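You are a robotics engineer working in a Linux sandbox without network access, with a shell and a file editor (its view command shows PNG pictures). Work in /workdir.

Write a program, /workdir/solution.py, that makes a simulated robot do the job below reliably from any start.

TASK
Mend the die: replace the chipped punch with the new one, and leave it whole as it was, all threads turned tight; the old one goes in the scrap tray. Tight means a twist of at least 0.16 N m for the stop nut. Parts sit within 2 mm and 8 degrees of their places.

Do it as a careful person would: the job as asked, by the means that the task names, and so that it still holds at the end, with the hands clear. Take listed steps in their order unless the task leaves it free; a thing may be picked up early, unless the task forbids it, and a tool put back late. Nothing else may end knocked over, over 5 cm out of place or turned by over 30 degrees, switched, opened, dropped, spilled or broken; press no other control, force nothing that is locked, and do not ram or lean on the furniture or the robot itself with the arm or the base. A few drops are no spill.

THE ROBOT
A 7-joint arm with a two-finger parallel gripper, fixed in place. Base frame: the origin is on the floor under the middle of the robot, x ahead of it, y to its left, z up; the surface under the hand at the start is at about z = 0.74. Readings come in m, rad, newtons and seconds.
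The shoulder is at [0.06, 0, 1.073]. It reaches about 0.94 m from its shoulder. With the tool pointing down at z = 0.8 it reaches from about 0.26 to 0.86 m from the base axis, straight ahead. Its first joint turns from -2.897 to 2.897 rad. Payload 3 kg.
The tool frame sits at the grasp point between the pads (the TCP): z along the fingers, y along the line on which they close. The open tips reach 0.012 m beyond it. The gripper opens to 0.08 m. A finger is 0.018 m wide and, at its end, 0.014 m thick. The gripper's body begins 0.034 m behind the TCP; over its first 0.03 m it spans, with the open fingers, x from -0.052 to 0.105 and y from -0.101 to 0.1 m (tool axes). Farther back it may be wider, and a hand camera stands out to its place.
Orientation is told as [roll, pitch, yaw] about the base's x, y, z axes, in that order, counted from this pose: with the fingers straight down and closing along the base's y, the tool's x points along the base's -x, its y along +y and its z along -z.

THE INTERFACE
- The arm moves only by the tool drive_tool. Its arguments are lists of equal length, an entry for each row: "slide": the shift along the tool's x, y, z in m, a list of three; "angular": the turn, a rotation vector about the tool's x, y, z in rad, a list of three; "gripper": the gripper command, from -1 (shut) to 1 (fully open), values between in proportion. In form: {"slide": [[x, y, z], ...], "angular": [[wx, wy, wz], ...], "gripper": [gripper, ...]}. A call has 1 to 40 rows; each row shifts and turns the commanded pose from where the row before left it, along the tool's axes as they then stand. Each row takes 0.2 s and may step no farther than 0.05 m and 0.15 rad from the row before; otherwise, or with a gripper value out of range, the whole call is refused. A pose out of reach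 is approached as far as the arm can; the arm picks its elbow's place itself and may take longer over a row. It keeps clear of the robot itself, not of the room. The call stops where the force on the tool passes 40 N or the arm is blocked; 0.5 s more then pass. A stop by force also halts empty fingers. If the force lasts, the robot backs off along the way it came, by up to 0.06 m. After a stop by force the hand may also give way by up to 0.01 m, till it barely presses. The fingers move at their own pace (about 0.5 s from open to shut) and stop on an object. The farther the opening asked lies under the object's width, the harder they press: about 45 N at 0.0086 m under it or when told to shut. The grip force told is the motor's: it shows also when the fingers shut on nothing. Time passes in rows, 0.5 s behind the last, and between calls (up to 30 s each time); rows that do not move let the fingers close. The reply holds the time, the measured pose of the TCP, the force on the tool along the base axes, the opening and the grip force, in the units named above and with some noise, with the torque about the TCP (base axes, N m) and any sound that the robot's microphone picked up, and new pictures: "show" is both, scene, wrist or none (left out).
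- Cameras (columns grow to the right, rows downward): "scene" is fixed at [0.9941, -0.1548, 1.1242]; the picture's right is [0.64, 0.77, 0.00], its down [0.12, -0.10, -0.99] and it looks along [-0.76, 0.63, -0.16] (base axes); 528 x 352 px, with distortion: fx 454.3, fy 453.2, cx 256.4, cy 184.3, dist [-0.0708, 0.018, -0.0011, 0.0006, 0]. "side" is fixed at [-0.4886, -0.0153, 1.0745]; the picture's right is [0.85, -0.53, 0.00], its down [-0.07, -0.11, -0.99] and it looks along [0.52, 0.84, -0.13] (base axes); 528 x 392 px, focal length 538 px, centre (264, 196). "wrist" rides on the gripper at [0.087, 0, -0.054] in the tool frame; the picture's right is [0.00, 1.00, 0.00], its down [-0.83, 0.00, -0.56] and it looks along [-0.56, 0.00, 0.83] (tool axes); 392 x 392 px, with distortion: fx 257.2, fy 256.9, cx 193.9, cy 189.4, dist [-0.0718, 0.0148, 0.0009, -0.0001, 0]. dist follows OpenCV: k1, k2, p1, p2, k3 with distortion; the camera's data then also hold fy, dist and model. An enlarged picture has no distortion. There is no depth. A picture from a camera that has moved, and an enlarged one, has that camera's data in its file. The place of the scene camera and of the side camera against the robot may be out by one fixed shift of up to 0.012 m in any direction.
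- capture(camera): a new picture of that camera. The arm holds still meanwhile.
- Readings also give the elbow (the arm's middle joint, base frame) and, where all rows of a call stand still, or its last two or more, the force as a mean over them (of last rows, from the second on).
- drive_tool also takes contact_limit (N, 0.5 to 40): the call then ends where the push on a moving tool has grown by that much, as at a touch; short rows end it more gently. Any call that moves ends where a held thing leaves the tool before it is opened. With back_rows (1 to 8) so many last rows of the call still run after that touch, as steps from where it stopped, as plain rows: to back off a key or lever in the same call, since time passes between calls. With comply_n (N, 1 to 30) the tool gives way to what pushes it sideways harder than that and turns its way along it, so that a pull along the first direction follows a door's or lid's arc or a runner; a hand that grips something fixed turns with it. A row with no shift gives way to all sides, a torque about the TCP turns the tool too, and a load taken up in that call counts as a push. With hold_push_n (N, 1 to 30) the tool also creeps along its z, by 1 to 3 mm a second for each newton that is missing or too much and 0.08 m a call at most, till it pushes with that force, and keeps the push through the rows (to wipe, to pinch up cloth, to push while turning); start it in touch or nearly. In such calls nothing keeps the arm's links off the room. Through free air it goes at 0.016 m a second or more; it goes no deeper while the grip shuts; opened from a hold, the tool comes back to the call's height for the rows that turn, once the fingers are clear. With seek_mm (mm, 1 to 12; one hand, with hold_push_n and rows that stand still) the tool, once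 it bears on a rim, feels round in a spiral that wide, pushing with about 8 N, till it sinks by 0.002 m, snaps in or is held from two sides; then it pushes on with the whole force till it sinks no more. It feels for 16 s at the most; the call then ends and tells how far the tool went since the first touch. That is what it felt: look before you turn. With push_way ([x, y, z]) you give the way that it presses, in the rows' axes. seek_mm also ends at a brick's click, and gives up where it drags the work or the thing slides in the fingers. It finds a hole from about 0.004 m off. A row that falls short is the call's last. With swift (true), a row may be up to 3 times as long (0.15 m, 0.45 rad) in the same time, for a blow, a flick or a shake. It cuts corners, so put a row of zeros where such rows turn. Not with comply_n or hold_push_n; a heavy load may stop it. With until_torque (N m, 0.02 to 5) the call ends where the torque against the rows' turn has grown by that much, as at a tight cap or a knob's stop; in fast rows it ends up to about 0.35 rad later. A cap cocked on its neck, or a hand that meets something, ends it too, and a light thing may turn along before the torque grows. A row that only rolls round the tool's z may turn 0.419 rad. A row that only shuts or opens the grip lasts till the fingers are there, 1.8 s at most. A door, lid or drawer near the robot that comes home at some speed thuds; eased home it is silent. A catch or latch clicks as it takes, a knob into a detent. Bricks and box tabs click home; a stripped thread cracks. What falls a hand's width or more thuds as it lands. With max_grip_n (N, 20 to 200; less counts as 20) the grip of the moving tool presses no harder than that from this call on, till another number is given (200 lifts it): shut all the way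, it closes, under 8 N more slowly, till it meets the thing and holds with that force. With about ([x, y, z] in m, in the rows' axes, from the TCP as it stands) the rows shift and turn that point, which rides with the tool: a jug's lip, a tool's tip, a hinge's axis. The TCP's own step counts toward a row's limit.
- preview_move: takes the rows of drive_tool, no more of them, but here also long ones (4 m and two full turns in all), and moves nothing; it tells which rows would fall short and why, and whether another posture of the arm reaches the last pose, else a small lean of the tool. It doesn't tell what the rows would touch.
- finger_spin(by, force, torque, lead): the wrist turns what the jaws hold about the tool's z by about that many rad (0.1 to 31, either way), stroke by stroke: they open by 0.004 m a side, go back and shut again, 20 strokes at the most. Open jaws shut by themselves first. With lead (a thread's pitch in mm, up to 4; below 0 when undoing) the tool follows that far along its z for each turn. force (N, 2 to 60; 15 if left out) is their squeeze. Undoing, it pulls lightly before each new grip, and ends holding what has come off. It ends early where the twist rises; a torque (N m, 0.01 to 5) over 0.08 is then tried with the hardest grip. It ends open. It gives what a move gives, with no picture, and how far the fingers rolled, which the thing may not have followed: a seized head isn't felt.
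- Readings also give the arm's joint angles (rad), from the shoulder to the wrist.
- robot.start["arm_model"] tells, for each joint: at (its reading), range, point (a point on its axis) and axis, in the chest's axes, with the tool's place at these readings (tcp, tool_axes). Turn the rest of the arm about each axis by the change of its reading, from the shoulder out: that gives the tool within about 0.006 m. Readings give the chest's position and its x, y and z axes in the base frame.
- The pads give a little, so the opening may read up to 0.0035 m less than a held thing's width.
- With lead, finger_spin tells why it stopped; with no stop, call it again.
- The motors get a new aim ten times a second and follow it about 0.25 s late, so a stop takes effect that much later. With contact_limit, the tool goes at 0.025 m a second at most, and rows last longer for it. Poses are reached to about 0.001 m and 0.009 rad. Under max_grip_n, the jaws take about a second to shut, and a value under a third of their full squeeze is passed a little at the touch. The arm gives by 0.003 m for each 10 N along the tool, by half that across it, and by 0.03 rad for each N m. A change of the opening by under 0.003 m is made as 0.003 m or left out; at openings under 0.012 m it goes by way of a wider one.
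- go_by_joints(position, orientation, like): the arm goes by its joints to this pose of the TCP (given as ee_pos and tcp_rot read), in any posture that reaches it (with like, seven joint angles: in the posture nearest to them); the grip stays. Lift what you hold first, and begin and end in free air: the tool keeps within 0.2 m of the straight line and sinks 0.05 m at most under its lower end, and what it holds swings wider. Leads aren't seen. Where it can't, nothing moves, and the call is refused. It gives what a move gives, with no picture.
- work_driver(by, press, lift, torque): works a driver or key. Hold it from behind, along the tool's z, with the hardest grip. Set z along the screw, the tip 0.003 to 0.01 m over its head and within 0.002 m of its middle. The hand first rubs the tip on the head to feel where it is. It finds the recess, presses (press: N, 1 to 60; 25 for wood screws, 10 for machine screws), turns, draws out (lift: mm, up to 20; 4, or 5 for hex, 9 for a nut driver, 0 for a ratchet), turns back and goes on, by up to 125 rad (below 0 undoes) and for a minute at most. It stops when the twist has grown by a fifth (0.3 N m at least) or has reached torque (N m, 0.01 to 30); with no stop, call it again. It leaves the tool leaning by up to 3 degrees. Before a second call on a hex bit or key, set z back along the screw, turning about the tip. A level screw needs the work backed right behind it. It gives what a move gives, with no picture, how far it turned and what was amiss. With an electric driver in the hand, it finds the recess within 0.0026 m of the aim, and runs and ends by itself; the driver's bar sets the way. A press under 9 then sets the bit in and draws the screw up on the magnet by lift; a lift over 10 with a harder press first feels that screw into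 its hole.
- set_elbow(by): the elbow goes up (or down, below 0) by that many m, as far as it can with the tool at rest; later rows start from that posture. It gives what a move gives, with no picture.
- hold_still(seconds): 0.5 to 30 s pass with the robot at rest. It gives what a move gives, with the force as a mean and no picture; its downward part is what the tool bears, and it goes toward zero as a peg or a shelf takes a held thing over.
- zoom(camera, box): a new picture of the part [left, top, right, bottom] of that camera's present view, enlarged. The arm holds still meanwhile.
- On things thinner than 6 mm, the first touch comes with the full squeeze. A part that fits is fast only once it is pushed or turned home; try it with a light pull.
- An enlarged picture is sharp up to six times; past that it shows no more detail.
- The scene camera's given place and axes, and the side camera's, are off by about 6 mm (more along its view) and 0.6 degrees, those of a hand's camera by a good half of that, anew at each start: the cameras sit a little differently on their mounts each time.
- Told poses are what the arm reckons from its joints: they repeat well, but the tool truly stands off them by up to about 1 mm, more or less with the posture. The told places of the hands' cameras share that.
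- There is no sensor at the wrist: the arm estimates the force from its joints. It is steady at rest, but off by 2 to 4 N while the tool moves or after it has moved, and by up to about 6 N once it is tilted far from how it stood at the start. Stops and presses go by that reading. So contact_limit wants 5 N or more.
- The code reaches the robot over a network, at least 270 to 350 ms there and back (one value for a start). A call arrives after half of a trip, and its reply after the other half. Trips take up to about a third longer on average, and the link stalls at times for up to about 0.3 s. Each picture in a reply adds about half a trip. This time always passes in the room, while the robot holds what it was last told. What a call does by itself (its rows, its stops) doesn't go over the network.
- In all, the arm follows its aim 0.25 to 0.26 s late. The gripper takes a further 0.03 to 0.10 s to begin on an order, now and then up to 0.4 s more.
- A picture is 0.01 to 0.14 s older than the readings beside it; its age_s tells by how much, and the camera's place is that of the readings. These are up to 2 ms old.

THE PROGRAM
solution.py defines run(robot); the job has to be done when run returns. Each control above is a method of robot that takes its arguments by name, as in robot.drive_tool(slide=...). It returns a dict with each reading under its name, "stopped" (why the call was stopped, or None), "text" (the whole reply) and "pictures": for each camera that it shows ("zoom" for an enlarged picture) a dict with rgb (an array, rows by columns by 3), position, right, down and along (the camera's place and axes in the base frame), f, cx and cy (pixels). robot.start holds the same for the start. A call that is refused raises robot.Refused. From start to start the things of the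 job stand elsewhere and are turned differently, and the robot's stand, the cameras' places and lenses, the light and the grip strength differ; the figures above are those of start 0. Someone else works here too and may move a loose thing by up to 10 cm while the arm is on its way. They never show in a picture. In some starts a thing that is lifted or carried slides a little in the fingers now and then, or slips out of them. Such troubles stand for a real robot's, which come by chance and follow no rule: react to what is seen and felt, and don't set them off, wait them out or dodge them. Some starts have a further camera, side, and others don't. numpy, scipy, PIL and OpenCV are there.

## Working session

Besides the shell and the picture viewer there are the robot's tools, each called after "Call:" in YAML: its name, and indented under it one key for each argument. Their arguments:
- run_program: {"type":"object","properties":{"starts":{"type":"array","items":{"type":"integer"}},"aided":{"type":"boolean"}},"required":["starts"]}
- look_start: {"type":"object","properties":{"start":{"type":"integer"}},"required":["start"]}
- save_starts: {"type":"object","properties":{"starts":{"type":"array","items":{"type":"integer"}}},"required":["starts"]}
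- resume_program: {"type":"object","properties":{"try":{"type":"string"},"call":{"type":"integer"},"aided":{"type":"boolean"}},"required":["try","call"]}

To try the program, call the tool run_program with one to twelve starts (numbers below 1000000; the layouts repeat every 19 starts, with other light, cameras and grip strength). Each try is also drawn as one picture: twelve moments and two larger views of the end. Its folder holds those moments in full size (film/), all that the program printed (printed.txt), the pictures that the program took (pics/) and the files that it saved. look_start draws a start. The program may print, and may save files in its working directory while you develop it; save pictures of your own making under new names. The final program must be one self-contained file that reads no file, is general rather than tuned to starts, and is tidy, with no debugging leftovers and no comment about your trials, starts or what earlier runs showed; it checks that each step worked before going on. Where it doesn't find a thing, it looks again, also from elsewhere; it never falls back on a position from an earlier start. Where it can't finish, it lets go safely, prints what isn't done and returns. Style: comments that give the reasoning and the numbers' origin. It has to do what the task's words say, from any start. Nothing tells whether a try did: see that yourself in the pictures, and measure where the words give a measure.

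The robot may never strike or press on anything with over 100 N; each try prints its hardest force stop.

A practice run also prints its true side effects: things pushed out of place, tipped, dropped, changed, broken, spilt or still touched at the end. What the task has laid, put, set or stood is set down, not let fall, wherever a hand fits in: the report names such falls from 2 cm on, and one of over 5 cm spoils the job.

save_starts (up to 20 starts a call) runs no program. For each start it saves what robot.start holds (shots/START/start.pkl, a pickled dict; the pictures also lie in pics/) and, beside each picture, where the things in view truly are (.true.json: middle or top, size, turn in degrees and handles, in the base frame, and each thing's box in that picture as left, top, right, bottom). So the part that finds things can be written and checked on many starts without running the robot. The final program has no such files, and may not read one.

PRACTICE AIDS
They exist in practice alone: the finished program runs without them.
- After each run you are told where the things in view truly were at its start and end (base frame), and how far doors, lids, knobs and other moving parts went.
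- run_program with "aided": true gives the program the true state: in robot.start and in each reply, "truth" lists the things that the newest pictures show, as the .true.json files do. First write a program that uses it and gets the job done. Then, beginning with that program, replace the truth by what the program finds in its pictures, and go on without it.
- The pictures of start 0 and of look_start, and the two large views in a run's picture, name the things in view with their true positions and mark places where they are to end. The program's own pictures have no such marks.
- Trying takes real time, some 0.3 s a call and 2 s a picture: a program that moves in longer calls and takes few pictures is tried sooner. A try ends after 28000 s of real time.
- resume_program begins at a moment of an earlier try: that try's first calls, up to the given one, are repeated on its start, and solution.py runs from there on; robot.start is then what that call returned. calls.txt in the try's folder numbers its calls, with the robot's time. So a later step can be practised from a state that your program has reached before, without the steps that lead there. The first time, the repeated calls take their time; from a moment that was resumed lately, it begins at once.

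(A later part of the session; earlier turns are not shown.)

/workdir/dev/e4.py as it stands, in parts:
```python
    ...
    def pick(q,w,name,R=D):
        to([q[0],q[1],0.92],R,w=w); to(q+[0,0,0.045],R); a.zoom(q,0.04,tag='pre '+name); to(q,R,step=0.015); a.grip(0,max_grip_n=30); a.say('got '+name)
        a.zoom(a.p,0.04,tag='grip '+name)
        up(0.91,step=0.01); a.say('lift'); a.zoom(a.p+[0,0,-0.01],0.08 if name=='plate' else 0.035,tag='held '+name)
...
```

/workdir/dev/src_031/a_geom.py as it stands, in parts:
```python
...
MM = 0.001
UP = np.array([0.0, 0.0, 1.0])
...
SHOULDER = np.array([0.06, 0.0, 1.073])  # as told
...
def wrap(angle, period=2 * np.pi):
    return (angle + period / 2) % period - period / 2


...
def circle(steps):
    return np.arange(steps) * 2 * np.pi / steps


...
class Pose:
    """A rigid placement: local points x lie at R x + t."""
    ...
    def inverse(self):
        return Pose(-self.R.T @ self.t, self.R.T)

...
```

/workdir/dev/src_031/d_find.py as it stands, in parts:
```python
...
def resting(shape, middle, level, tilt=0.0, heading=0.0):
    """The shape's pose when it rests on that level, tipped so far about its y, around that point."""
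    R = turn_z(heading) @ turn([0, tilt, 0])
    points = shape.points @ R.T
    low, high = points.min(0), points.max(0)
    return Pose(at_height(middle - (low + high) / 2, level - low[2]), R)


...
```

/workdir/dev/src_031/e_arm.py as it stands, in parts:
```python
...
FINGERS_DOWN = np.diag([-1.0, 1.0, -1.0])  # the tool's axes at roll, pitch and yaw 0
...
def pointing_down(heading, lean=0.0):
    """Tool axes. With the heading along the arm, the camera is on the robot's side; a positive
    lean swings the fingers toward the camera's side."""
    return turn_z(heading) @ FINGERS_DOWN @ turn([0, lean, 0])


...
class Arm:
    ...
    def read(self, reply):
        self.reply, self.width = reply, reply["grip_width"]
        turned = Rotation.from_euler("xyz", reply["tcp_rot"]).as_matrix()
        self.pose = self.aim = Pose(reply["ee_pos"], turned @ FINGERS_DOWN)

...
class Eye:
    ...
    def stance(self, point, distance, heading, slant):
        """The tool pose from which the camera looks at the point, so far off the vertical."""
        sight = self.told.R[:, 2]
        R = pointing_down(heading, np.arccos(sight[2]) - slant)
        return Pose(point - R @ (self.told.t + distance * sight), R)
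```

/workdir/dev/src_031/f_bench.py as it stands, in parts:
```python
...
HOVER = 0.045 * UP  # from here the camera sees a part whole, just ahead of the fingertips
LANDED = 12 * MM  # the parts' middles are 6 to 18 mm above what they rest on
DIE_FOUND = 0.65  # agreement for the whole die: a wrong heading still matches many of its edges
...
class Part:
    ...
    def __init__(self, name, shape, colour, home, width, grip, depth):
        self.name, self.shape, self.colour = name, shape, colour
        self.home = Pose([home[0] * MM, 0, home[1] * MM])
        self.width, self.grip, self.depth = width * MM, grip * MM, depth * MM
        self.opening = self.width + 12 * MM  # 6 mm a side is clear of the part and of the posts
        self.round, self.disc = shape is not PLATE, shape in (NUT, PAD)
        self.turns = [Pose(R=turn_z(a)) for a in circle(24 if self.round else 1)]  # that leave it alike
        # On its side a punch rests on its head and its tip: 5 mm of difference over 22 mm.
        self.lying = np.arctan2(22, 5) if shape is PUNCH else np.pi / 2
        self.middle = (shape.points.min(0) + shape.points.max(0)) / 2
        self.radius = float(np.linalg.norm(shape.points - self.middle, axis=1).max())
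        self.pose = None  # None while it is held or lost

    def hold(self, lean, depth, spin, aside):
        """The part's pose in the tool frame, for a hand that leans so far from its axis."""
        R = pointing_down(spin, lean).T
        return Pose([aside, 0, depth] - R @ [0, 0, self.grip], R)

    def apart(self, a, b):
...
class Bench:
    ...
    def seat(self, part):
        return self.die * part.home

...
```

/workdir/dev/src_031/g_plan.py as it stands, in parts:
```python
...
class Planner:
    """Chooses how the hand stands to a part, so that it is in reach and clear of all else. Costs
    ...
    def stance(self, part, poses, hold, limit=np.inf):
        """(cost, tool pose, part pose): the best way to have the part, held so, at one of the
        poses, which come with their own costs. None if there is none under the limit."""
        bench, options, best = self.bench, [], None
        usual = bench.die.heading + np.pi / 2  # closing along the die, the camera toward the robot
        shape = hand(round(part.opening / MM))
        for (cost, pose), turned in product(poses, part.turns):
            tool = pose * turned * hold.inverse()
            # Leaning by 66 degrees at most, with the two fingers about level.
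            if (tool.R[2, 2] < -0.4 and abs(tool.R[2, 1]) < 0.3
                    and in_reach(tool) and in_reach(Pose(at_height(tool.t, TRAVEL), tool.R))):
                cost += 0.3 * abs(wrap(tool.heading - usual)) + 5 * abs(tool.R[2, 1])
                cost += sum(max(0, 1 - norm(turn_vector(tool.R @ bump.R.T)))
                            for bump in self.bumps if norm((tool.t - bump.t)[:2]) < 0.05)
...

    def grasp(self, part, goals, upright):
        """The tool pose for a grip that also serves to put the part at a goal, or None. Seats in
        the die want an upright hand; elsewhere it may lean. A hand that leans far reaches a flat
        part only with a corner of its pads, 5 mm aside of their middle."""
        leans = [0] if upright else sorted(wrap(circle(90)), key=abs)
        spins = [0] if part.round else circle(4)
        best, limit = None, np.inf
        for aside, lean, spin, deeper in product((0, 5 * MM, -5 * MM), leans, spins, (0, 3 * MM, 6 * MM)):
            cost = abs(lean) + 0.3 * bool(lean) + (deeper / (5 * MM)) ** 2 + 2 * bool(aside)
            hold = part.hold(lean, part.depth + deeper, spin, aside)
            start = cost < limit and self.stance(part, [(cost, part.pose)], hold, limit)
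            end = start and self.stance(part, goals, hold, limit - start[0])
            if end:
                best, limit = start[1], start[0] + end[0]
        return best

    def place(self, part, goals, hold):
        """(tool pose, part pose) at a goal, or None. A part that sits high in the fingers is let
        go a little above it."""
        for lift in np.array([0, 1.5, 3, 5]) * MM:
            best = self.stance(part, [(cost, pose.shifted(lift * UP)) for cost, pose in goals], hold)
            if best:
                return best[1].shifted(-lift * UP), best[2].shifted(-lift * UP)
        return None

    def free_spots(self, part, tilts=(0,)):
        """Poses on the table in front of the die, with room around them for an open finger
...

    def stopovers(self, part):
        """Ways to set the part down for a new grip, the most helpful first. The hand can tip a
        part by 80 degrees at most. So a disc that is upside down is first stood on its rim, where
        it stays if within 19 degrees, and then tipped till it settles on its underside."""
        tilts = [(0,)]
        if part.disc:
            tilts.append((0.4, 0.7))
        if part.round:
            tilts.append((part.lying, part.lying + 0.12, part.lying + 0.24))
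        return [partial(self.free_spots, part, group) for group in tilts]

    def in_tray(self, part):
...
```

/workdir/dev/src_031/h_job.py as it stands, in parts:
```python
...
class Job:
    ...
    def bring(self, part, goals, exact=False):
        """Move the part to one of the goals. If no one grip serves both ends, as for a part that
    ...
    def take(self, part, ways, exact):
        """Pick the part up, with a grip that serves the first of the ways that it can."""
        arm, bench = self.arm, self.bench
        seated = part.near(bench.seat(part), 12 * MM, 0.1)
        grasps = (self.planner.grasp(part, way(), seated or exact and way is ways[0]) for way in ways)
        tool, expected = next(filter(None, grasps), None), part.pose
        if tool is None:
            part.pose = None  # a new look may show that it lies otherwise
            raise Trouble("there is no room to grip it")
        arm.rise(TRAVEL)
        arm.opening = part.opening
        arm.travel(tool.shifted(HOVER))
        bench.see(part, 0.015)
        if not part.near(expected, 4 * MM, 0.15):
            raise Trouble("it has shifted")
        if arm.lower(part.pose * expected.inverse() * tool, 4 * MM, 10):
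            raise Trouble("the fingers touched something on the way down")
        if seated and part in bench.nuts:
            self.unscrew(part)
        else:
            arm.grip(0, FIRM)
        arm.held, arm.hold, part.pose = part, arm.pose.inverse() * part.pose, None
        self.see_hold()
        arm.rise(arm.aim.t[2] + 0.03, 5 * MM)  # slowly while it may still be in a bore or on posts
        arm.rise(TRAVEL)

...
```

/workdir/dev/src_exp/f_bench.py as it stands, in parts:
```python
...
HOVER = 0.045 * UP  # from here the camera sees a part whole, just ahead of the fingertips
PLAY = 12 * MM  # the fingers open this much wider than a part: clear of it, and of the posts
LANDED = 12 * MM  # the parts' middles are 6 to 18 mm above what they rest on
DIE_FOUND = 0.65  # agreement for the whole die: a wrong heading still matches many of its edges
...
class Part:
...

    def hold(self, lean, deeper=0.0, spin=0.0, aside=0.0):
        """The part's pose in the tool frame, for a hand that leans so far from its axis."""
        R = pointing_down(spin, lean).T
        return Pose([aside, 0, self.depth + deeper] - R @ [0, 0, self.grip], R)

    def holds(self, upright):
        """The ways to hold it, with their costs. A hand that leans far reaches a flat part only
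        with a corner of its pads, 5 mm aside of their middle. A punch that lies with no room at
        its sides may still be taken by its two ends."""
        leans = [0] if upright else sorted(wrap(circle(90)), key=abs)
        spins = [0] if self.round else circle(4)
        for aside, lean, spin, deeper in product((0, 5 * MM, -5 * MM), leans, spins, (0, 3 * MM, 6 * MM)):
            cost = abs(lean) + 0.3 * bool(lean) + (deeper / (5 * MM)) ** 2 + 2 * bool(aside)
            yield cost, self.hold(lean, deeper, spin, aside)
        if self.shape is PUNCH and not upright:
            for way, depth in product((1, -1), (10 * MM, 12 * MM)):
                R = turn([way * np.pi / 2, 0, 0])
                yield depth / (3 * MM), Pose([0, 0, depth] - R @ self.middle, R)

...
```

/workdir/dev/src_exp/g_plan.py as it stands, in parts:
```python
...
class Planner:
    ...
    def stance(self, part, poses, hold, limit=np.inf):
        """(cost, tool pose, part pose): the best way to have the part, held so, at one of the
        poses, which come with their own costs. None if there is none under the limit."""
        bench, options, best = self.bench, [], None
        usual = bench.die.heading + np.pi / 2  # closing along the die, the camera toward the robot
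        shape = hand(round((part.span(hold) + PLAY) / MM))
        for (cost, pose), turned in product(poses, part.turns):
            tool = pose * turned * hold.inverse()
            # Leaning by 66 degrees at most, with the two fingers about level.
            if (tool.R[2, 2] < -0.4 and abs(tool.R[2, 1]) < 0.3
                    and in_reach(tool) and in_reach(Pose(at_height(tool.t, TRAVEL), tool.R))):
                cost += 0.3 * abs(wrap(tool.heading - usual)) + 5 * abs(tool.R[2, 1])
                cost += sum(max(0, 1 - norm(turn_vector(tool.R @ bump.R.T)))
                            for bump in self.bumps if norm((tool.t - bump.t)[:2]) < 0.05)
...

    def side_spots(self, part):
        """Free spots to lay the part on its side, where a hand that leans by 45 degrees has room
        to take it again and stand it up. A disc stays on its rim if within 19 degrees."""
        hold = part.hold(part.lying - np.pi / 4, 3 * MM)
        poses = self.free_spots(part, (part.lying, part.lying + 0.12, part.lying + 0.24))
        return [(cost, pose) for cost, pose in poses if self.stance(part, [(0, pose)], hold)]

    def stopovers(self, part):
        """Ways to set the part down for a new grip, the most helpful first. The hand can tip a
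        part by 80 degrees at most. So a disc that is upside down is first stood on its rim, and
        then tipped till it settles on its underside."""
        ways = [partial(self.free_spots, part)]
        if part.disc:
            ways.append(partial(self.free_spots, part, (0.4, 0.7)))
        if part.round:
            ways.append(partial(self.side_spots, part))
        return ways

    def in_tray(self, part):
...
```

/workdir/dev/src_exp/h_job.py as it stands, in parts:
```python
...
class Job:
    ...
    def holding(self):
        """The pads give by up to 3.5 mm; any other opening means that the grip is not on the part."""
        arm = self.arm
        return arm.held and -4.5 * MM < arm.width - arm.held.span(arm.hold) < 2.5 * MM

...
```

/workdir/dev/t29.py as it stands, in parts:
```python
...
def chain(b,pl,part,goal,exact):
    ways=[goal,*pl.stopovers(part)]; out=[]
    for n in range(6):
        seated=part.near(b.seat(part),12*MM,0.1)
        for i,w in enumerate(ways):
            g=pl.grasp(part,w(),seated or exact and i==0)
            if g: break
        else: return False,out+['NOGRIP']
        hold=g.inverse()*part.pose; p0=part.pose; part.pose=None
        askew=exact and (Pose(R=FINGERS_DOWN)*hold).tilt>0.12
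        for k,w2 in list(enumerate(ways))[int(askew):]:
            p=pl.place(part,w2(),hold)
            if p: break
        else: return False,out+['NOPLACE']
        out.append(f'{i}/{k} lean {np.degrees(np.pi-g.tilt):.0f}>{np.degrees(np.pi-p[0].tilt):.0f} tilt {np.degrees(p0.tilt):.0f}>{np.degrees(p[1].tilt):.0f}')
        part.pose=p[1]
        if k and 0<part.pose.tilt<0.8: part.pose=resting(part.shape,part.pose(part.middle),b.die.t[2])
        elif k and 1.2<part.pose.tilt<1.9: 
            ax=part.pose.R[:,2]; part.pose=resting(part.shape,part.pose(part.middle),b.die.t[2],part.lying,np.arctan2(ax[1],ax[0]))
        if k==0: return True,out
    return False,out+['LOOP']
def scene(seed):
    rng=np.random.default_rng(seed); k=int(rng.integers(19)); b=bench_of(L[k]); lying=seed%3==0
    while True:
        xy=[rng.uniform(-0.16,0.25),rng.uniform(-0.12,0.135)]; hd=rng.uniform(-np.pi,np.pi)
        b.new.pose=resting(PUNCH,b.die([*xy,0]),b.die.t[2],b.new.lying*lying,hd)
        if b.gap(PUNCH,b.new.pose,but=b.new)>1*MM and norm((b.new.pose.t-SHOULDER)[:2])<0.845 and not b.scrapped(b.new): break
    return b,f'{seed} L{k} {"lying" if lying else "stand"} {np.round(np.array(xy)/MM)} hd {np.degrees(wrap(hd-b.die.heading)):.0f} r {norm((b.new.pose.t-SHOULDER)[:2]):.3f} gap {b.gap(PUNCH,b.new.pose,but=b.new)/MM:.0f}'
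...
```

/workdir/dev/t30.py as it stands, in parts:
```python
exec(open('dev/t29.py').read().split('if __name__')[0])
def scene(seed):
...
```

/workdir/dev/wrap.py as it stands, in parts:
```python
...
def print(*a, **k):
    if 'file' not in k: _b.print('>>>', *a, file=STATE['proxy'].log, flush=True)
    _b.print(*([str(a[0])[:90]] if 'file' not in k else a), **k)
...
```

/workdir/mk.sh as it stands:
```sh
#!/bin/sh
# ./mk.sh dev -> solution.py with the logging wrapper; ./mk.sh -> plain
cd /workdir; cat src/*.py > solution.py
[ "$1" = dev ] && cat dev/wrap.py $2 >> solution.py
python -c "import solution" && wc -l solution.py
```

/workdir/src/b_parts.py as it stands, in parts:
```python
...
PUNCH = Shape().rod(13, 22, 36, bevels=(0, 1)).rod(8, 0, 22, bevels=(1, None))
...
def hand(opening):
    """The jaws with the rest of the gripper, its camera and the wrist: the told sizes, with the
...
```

View /workdir/pics/s314.png

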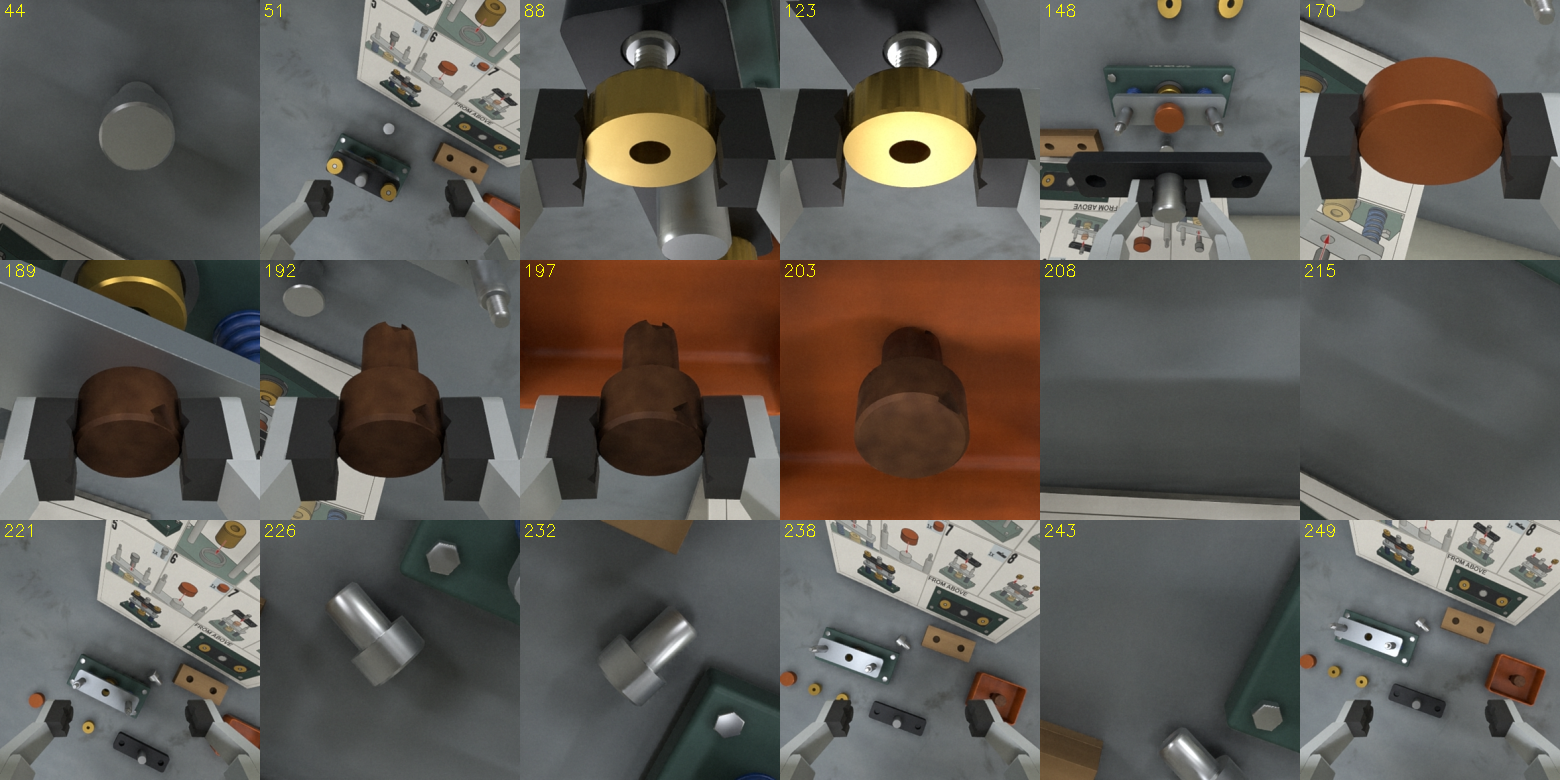

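```bash
cd /workdir && cp dev/src_exp/h_job.py src/h_job.py && python - <<'E'
def edit(p,*pairs):
    s=open(p).read()
    for old,new in pairs:
        assert s.count(old)==1,old
        s=s.replace(old,new)
    open(p,'w').write(s)
edit('src/f_bench.py',
('''LANDED = 12''','''PLAY = 12 * MM  # the fingers open this much wider than a part: clear of it, and of the posts
LANDED = 12'''),
('''        self.opening = self.width + 12 * MM  # 6 mm a side is clear of the part and of the posts
''',''),
('''    def hold(self, lean, depth, spin, aside):
        """The part's pose in the tool frame, for a hand that leans so far from its axis."""
        R = pointing_down(spin, lean).T
        return Pose([aside, 0, depth] - R @ [0, 0, self.grip], R)
''','''    def holds(self, upright=False):
        """The proper grips: cost and the part's pose in the tool frame. A hand that leans far from
        a flat part's axis reaches it only with a corner of its pads, 5 mm aside of their middle."""
        leans = [0] if upright else sorted(wrap(circle(90)), key=abs)
        spins = [0] if self.round else circle(4)
        for aside, lean, spin, deeper in product((0, 5 * MM, -5 * MM), leans, spins, (0, 3 * MM, 6 * MM)):
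            cost = abs(lean) + 0.3 * bool(lean) + (deeper / (5 * MM)) ** 2 + 2 * bool(aside)
            R = pointing_down(spin, lean).T
            yield cost, Pose([aside, 0, self.depth + deeper] - R @ [0, 0, self.grip], R)

    def makeshift_holds(self):
        """A punch that lies with no room at its sides is taken by its ends, or failing that
        cornerwise, with the fingertips 2 mm above the table."""
        lying = resting(self.shape, np.zeros(3), 0, self.lying)
        for spin, lean in product(circle(24), (0, 0.25, -0.25, 0.5, -0.5)) if self.shape is PUNCH else ():
            R = pointing_down(spin, lean)
            tool = Pose(UP * (2 * MM + np.abs(R[2]) @ [9 * MM, 0, 12 * MM]), R)
            yield 3 * abs(np.cos(spin)) + abs(lean), tool.inverse() * lying

    def span(self, hold):
        """The room that it takes between the pads, held so."""
        return 2 * np.abs(hold(self.shape.points)[:, 1]).max() if self.shape is PUNCH else self.width
'''))
edit('src/g_plan.py',
("hand(round(part.opening / MM))","hand(round((part.span(hold) + PLAY) / MM))"),
('''    def grasp(self, part, goals, upright):
        """The tool pose for a grip that also serves to put the part at a goal, or None. Seats in
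        the die want an upright hand; elsewhere it may lean. A hand that leans far reaches a flat
        part only with a corner of its pads, 5 mm aside of their middle."""
        leans = [0] if upright else sorted(wrap(circle(90)), key=abs)
        spins = [0] if part.round else circle(4)
        best, limit = None, np.inf
        for aside, lean, spin, deeper in product((0, 5 * MM, -5 * MM), leans, spins, (0, 3 * MM, 6 * MM)):
            cost = abs(lean) + 0.3 * bool(lean) + (deeper / (5 * MM)) ** 2 + 2 * bool(aside)
            hold = part.hold(lean, part.depth + deeper, spin, aside)
''','''    def grasp(self, part, goals, holds):
        """The tool pose for the best of the holds that also serves to put the part at a goal."""
        best, limit = None, np.inf
        for cost, hold in holds:
'''),
('''    def place(self''','''    def pick(self, part, ways, upright):
        """The tool pose for a grip that serves the first of the ways that it can, or None. Seats
        in the die want an upright hand: that goes for so many of the first ways."""
        choices = [(way, part.holds(i < upright)) for i, way in enumerate(ways)]
        choices.append((ways[-1], part.makeshift_holds()))
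        return next(filter(None, (self.grasp(part, way(), holds) for way, holds in choices)), None)

    def place(self'''))
edit('src/h_job.py',
('''        grasps = (self.planner.grasp(part, way(), seated or exact and way is ways[0]) for way in ways)
        tool, expected = next(filter(None, grasps), None), part.pose
''','''        tool, expected = self.planner.pick(part, ways, len(ways) if seated else int(exact)), part.pose
'''),
("arm.held and -4.5 * MM < arm.width - arm.held.span(arm.hold) < 2.5 * MM","arm.held and arm.held.width - 4.5 * MM < arm.width < arm.held.span(arm.hold) + 2.5 * MM"))
edit('dev/t29.py',
('''        for i,w in enumerate(ways):
            g=pl.grasp(part,w(),seated or exact and i==0)
            if g: break
        else: return False,out+['NOGRIP']
        hold=g.inverse()*part.pose;''','''        g=pl.pick(part,ways,len(ways) if seated else int(exact))
        if not g: return False,out+['NOGRIP']
        hold=g.inverse()*part.pose; i=f'skew{np.degrees(np.arcsin(abs(hold.R[1,2]))):.0f}';'''))
E
nproc; time OMP_NUM_THREADS=1 timeout 570 python dev/t29.py "range(0,300,3)" > /tmp/mc1.txt; grep -c ^ok /tmp/mc1.txt; grep ^FAIL /tmp/mc1.txt | cut -c1-260; grep ^ok /tmp/mc1.txt | grep -v "\['skew0" | cut -c1-200
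```

```text
2
86
FAIL 3 L15 lying [-63.  84.] hd 74 r 0.844 gap 21 new punch ['NOGRIP'] 2s
FAIL 30 L2 lying [ 16. -96.] hd 123 r 0.619 gap 37 new punch ['skew0/2 lean 1>1 tilt 77>77', 'skew0/2 lean 17>17 tilt 77>77', 'skew0/2 lean 17>17 tilt 77>77', 'skew0/2 lean 17>17 tilt 77>77', 'skew0/2 lean 17>17 tilt 77>77', 'skew0/2 lean 17>17 tilt 77>77', 'L
FAIL 39 L18 lying [ 61. -85.] hd 20 r 0.572 gap 30 new punch ['skew0/2 lean 24>19 tilt 77>77', 'skew0/2 lean 17>17 tilt 77>77', 'skew0/2 lean 17>17 tilt 77>77', 'skew0/2 lean 17>17 tilt 77>77', 'skew0/2 lean 17>17 tilt 77>77', 'skew0/2 lean 17>17 tilt 77>77', 
FAIL 45 L17 lying [57. 75.] hd -158 r 0.818 gap 19 new punch ['NOGRIP'] 3s
FAIL 51 L7 lying [-34. -55.] hd -10 r 0.700 gap 1 new punch ['skew70/2 lean 3>14 tilt 77>77', 'skew0/2 lean 22>17 tilt 77>77', 'skew0/2 lean 17>17 tilt 77>77', 'skew0/2 lean 17>17 tilt 77>77', 'skew0/2 lean 17>17 tilt 77>77', 'skew0/2 lean 17>17 tilt 77>77', '
FAIL 54 L5 lying [  53. -100.] hd 118 r 0.595 gap 40 new punch ['skew0/2 lean 9>9 tilt 77>77', 'skew0/2 lean 17>17 tilt 77>77', 'skew0/2 lean 17>17 tilt 77>77', 'skew0/2 lean 17>17 tilt 77>77', 'skew0/2 lean 17>17 tilt 77>77', 'skew0/2 lean 17>17 tilt 77>77', 
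FAIL 75 L12 lying [-97.  49.] hd -159 r 0.834 gap 2 new punch ['NOGRIP'] 3s
FAIL 84 L12 lying [-67.  67.] hd -172 r 0.844 gap 12 new punch ['NOGRIP'] 2s
FAIL 117 L2 lying [  1. -74.] hd 111 r 0.648 gap 14 new punch ['skew0/2 lean 11>11 tilt 77>77', 'skew0/2 lean 17>17 tilt 77>77', 'skew0/2 lean 17>17 tilt 77>77', 'skew0/2 lean 17>17 tilt 77>77', 'skew0/2 lean 17>17 tilt 77>77', 'skew0/2 lean 17>17 tilt 77>77',
FAIL 186 L0 lying [100. 102.] hd 80 r 0.844 gap 18 new punch ['NOGRIP'] 3s
FAIL 252 L16 lying [55. 86.] hd 116 r 0.807 gap 3 new punch ['NOGRIP'] 3s
FAIL 258 L9 lying [ 66. 105.] hd 126 r 0.822 gap 45 new punch ['NOGRIP'] 3s
FAIL 291 L0 lying [38. 70.] hd -164 r 0.836 gap 15 new punch ['NOGRIP'] 4s
FAIL 294 L2 lying [-23.  85.] hd -35 r 0.829 gap 27 new punch ['NOGRIP'] 3s
ok 42 L1 lying [20. 99.] hd 161 r 0.712 gap 44 ['skew77/2 lean 14>14 tilt 77>77', 'skew0/1 lean 53>24 tilt 77>0', 'skew0/0 lean 0>0 tilt 0>0'] 7s
ok 69 L1 lying [ 56. 101.] hd 174 r 0.711 gap 47 ['skew77/2 lean 14>14 tilt 77>77', 'skew0/1 lean 29>48 tilt 77>0', 'skew0/0 lean 0>0 tilt 0>0'] 5s
ok 90 L12 lying [120.  12.] hd 105 r 0.762 gap 10 ['skew70/2 lean 14>14 tilt 77>77', 'skew0/1 lean 29>48 tilt 77>0', 'skew0/0 lean 0>0 tilt 0>0'] 6s
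ok 114 L3 lying [ 50. 108.] hd -6 r 0.788 gap 44 ['skew77/2 lean 14>14 tilt 77>77', 'skew0/1 lean 53>24 tilt 77>0', 'skew0/0 lean 0>0 tilt 0>0'] 4s
ok 195 L5 lying [ 89. -76.] hd -30 r 0.632 gap 12 ['skew77/2 lean 29>29 tilt 77>77', 'skew0/1 lean 13>64 tilt 77>0', 'skew0/0 lean 0>0 tilt 0>0'] 7s
ok 234 L8 lying [46. 73.] hd -142 r 0.702 gap 15 ['skew70/2 lean 14>14 tilt 77>77', 'skew0/1 lean 53>24 tilt 77>0', 'skew0/0 lean 0>0 tilt 0>0'] 8s
ok 255 L3 lying [36. 79.] hd 164 r 0.750 gap 27 ['skew77/2 lean 0>0 tilt 77>77', 'skew0/1 lean 29>48 tilt 77>0', 'skew0/0 lean 0>0 tilt 0>0'] 6s
ok 282 L14 lying [-88.  64.] hd 165 r 0.778 gap 10 ['skew77/2 lean 2>29 tilt 77>77', 'skew0/1 lean 53>24 tilt 77>0', 'skew0/0 lean 0>0 tilt 0>0'] 5s
real	4m20.214s
user	8m33.604s
sys	0m0.196s
```

```bash
cd /workdir && cat > dev/t36.py <<'E'
exec(open('dev/t29.py').read().split("if __name__")[0])
for seed in (30,39,51):
    b,s=scene(seed); pl=Planner(b); print(s)
    todo=[(p,partial(pl.free_spots,p),False) for p in (*b.nuts,b.plate,b.pad)]+[(b.old,partial(pl.in_tray,b.old),False)]
    for p,g,ex in todo: chain(b,pl,p,g,ex); print('  ',p.name,np.round(b.die.inverse()(p.pose.t)/MM))
    print('   shoulder',np.round(b.die.inverse()(SHOULDER)/MM),'tray',np.round(b.die.inverse()(b.tray.t)/MM))
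    p=b.new; chain(b,pl,p,lambda:[(0,b.seat(p))],True)
    ax=b.die.R.T@p.pose.R[:,2]; print('   ends',np.round(b.die.inverse()(p.pose(p.middle))/MM),np.round(ax,2),'spots',[np.round(b.die.inverse()(q.t)/MM)[:2] for _,q in pl.free_spots(p)])
    print('   pick ',sorted({round(np.degrees((Pose(R=FINGERS_DOWN)*h).tilt))*int(np.sign(h.R[0,2]) or 1) for c,h in p.holds() if pl.stance(p,[(0,p.pose)],h)}))
    print('   stand',sorted({round(np.degrees((Pose(R=FINGERS_DOWN)*h).tilt))*int(np.sign(h.R[0,2]) or 1) for c,h in p.holds() if pl.stance(p,pl.free_spots(p),h)}))
E
OMP_NUM_THREADS=1 python dev/t36.py
```

```text
30 L2 lying [ 16. -96.] hd 123 r 0.619 gap 37
   left nut [ -70. -110.    0.]
   right nut [   0. -170.    0.]
   shank plate [ 140. -110.    0.]
   backing pad [-140. -110.    0.]
   chipped punch [334.  20.   4.]
   shoulder [ 410. -599.  333.] tray [334.  20.   0.]
   ends [   0. -111.   12.] [0.   0.98 0.22] spots [array([   0., -110.]), array([ -70., -170.]), array([   0., -230.])]
   pick  [-112, -108, -104, -100, -96, -92, -88, -84, -80, -76, -72, -68, -64, -60, -56, 76, 80, 84, 88, 92, 96, 100, 104, 108, 112, 116, 120, 124]
   stand [-40, -36, -32, -28, -24, -20, -16, -12, -8, -4, 0, 4, 8, 12, 16, 20, 24, 28, 32, 36, 40, 44, 48, 52, 56, 60, 64]
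39 L18 lying [ 61. -85.] hd 20 r 0.572 gap 30
   left nut [ -70. -110.    0.]
   right nut [   0. -170.    0.]
   shank plate [ 140. -170.    0.]
   backing pad [-140. -110.    0.]
   chipped punch [336.  19.   4.]
   shoulder [ 308. -601.  333.] tray [336.  19.   0.]
   ends [   0. -111.   12.] [0.   0.98 0.22] spots [array([   0., -110.]), array([ -70., -170.]), array([   0., -230.])]
   pick  [-112, -108, -104, -100, -96, -92, -88, -84, -80, -76, -72, -68, -64, -60, -56, 76, 80, 84, 88, 92, 96, 100, 104, 108, 112, 116, 120, 124]
   stand [-40, -36, -32, -28, -24, -20, -16, -12, -8, -4, 0, 4, 8, 12, 16, 20, 24, 28, 32, 36, 40, 44, 48, 52, 56, 60, 64]
51 L7 lying [-34. -55.] hd -10 r 0.700 gap 1
   left nut [ -70. -110.    0.]
   right nut [  70. -110.    0.]
   shank plate [  -0. -230.    0.]
   backing pad [-140. -110.    0.]
   chipped punch [171. -24.   4.]
   shoulder [ 210. -700.  333.] tray [171. -24.   0.]
   ends [   0. -111.   12.] [0.   0.98 0.22] spots [array([  -0., -110.]), array([ 140., -170.]), array([-210., -110.])]
   pick  [-96, -92, -88, -84, -80, -76, -72, -68, -64, -60, -56, 76, 80, 84, 88, 92, 96, 100, 104, 108, 112, 116, 120, 124, 128, 132, 136]
   stand [-40, -36, -32, -28, -24, -20, -16, -12, -8, -4, 0, 4, 8, 12, 16, 20, 24, 28, 32, 36, 40, 44, 48, 52, 56, 60, 64]
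```

```bash
cd /workdir && cat > dev/ed.py <<'E'
def edit(p,*pairs):
    s=open(p).read()
    for old,new in pairs:
        assert s.count(old)==1,old
        s=s.replace(old,new)
    open(p,'w').write(s)
E
python - <<'E'
exec(open('dev/ed.py').read())
edit('src/f_bench.py',
('''    def holds(self, upright=False):
        """The proper grips: cost and the part's pose in the tool frame. A hand that leans far from
        a flat part's axis reaches it only with a corner of its pads, 5 mm aside of their middle."""
''','''    def hold(self, lean, deeper=0.0, spin=0.0, aside=0.0):
        """The part's pose in the tool frame, for a hand that leans so far from its axis."""
        R = pointing_down(spin, lean).T
        return Pose([aside, 0, self.depth + deeper] - R @ [0, 0, self.grip], R)

    def holds(self, upright):
        """The proper holds, with their costs. A hand that leans far reaches a flat part only with
        a corner of its pads, 5 mm aside of their middle."""
'''),
('''            R = pointing_down(spin, lean).T
            yield cost, Pose([aside, 0, self.depth + deeper] - R @ [0, 0, self.grip], R)
''','''            yield cost, self.hold(lean, deeper, spin, aside)
'''),
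("product(circle(24), (0, 0.25, -0.25, 0.5, -0.5))","product(circle(36), np.arange(-9, 10) * 0.07)"))
edit('src/g_plan.py',
('''    def stopovers(self, part):
        """Ways to set the part down for a new grip, the most helpful first. The hand can tip a
        part by 80 degrees at most. So a disc that is upside down is first stood on its rim, where
        it stays if within 19 degrees, and then tipped till it settles on its underside."""
        tilts = [(0,)]
        if part.disc:
            tilts.append((0.4, 0.7))
        if part.round:
            tilts.append((part.lying, part.lying + 0.12, part.lying + 0.24))
        return [partial(self.free_spots, part, group) for group in tilts]
''','''    def side_spots(self, part):
        """Free spots to lay the part on its side; a disc stays on its rim if within 19 degrees.
        Best are those where a hand 40 degrees off its axis has room to take it and stand it up."""
        tilts = part.lying + np.array([0, 0.12, 0.24])
        return [(cost + 5 * (not any(self.stance(part, [(0, pose)], part.hold(lean)) for lean in (0.7, -0.7))), pose)
                for cost, pose in self.free_spots(part, tilts)]

    def stopovers(self, part):
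        """Ways to set the part down for a new grip, the most helpful first. The hand can tip a
        part by 80 degrees at most. So a disc that is upside down is first stood on its rim, and
        then tipped till it settles on its underside."""
        ways = [partial(self.free_spots, part)]
        if part.disc:
            ways.append(partial(self.free_spots, part, (0.4, 0.7)))
        if part.round:
            ways.append(partial(self.side_spots, part))
        return ways
'''))
E
time OMP_NUM_THREADS=1 timeout 570 python dev/t29.py "[3,30,39,45,51,54,75,84,117,186,252,258,291,294,42,69,90,114,195,234,255,282]" | cut -c1-200
```

```text
FAIL 3 L15 lying [-63.  84.] hd 74 r 0.844 gap 21 new punch ['NOGRIP'] 6s
ok 30 L2 lying [ 16. -96.] hd 123 r 0.619 gap 37 ['skew0/2 lean 1>1 tilt 77>77', 'skew0/1 lean 41>36 tilt 77>0', 'skew0/0 lean 0>0 tilt 0>0'] 9s
ok 39 L18 lying [ 61. -85.] hd 20 r 0.572 gap 30 ['skew0/2 lean 24>19 tilt 77>77', 'skew0/1 lean 41>36 tilt 77>0', 'skew0/0 lean 0>0 tilt 0>0'] 9s
FAIL 45 L17 lying [57. 75.] hd -158 r 0.818 gap 19 new punch ['NOGRIP'] 5s
ok 51 L7 lying [-34. -55.] hd -10 r 0.700 gap 1 ['skew74/2 lean 16>16 tilt 77>77', 'skew0/1 lean 49>28 tilt 77>0', 'skew0/0 lean 0>0 tilt 0>0'] 8s
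ok 54 L5 lying [  53. -100.] hd 118 r 0.595 gap 40 ['skew0/2 lean 9>9 tilt 77>77', 'skew0/1 lean 41>36 tilt 77>0', 'skew0/0 lean 0>0 tilt 0>0'] 10s
FAIL 75 L12 lying [-97.  49.] hd -159 r 0.834 gap 2 new punch ['NOGRIP'] 5s
FAIL 84 L12 lying [-67.  67.] hd -172 r 0.844 gap 12 new punch ['NOGRIP'] 4s
ok 117 L2 lying [  1. -74.] hd 111 r 0.648 gap 14 ['skew0/2 lean 11>11 tilt 77>77', 'skew0/1 lean 53>24 tilt 77>0', 'skew0/0 lean 0>0 tilt 0>0'] 8s
FAIL 186 L0 lying [100. 102.] hd 80 r 0.844 gap 18 new punch ['NOGRIP'] 4s
FAIL 252 L16 lying [55. 86.] hd 116 r 0.807 gap 3 new punch ['NOGRIP'] 4s
ok 258 L9 lying [ 66. 105.] hd 126 r 0.822 gap 45 ['skew48/2 lean 20>20 tilt 77>77', 'skew0/1 lean 29>48 tilt 77>0', 'skew0/0 lean 0>0 tilt 0>0'] 6s
FAIL 291 L0 lying [38. 70.] hd -164 r 0.836 gap 15 new punch ['NOGRIP'] 6s
ok 294 L2 lying [-23.  85.] hd -35 r 0.829 gap 27 ['skew48/2 lean 8>8 tilt 77>77', 'skew0/1 lean 41>36 tilt 77>0', 'skew0/0 lean 0>0 tilt 0>0'] 6s
ok 42 L1 lying [20. 99.] hd 161 r 0.712 gap 44 ['skew77/2 lean 12>12 tilt 77>77', 'skew0/1 lean 53>24 tilt 77>0', 'skew0/0 lean 0>0 tilt 0>0'] 13s
ok 69 L1 lying [ 56. 101.] hd 174 r 0.711 gap 47 ['skew77/2 lean 20>20 tilt 77>77', 'skew0/1 lean 53>24 tilt 77>0', 'skew0/0 lean 0>0 tilt 0>0'] 8s
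ok 90 L12 lying [120.  12.] hd 105 r 0.762 gap 10 ['skew74/2 lean 12>12 tilt 77>77', 'skew0/1 lean 41>36 tilt 77>0', 'skew0/0 lean 0>0 tilt 0>0'] 8s
ok 114 L3 lying [ 50. 108.] hd -6 r 0.788 gap 44 ['skew77/2 lean 20>20 tilt 77>77', 'skew0/1 lean 53>24 tilt 77>0', 'skew0/0 lean 0>0 tilt 0>0'] 7s
ok 195 L5 lying [ 89. -76.] hd -30 r 0.632 gap 12 ['skew74/2 lean 12>12 tilt 77>77', 'skew0/1 lean 29>48 tilt 77>0', 'skew0/0 lean 0>0 tilt 0>0'] 10s
ok 234 L8 lying [46. 73.] hd -142 r 0.702 gap 15 ['skew74/2 lean 20>20 tilt 77>77', 'skew0/1 lean 53>24 tilt 77>0', 'skew0/0 lean 0>0 tilt 0>0'] 11s
ok 255 L3 lying [36. 79.] hd 164 r 0.750 gap 27 ['skew77/2 lean 8>8 tilt 77>77', 'skew0/1 lean 53>24 tilt 77>0', 'skew0/0 lean 0>0 tilt 0>0'] 8s
ok 282 L14 lying [-88.  64.] hd 165 r 0.778 gap 10 ['skew74/2 lean 0>0 tilt 77>77', 'skew0/1 lean 53>24 tilt 77>0', 'skew0/0 lean 0>0 tilt 0>0'] 7s
real	1m22.246s
user	2m42.404s
sys	0m0.127s
```

```bash
cd /workdir && python - <<'E'
exec(open('dev/ed.py').read())
edit('src/f_bench.py',
("return 2 * np.abs(hold(self.shape.points)[:, 1]).max() if self.shape is PUNCH else self.width","return np.ptp(hold(PUNCH.points)[:, 1]) if self.shape is PUNCH else self.width"),
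('''        lying = resting(self.shape, np.zeros(3), 0, self.lying)
        for spin, lean in product(circle(36), np.arange(-9, 10) * 0.07) if self.shape is PUNCH else ():
            R = pointing_down(spin, lean)
            tool = Pose(UP * (2 * MM + np.abs(R[2]) @ [9 * MM, 0, 12 * MM]), R)
            yield 3 * abs(np.cos(spin)) + abs(lean), tool.inverse() * lying
''','''        for lean in np.arange(-9, 10) * 0.07 if self.shape is PUNCH else ():
            R = pointing_down(0, lean)
            tool = Pose(UP * (2 + np.abs(R[2]) @ [9, 0, 12]) * MM, R)  # a fingertip's corner, as told
            for spin in circle(36):
                lying = resting(PUNCH, np.zeros(3), 0, self.lying, spin)
                yield 3 * abs(np.cos(spin)) + abs(lean), tool.inverse() * lying
'''))
E
cat > dev/skew.py <<'E'

# ---- practice only: try makeshift grips on the lying punch
def _lay(job):
    job.bring(job.bench.new, lambda: job.planner.side_spots(job.bench.new))
def _trial(job, spin, lean):
    part, pl = job.bench.new, job.planner
    holds = [h for h, (l, s) in zip(part.makeshift_holds(), product(range(-9, 10), range(36))) if s in (spin, 36 - spin) and l == lean]
    def pick(part, ways, upright):
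        del pl.pick
        return pl.grasp(part, ways[-1](), holds)
    pl.pick = pick
    def release():
        del job.release
        print(f'spin {spin}0 lean {lean * 4} span {part.span(job.arm.hold) / MM:.1f} width {job.arm.width / MM:.1f}')
        job.release()
    job.release = release
    _lay(job)
_steps2 = Job.steps
def _with(self):
    s = _steps2(self); rng = np.random.default_rng(int(self.robot.start['pictures']['wrist']['rgb'].sum()))
    trials = [(9, int(rng.integers(-1, 6)))] + [(int(k), int(rng.integers(-1, 6))) for k in rng.permutation([2, 3, 4, 5, 6, 7, 8, 10, 11, 12, 13, 14, 15, 16])[:5]]
    return s[:1] + [('lay', _lay, (self,))] + [(f'trial {t}', _trial, (self, *t)) for t in trials] + [('stand', self.park, (self.bench.new,))]
Job.steps = _with
E
./mk.sh dev dev/skew.py
```

```text
1660 solution.py
```

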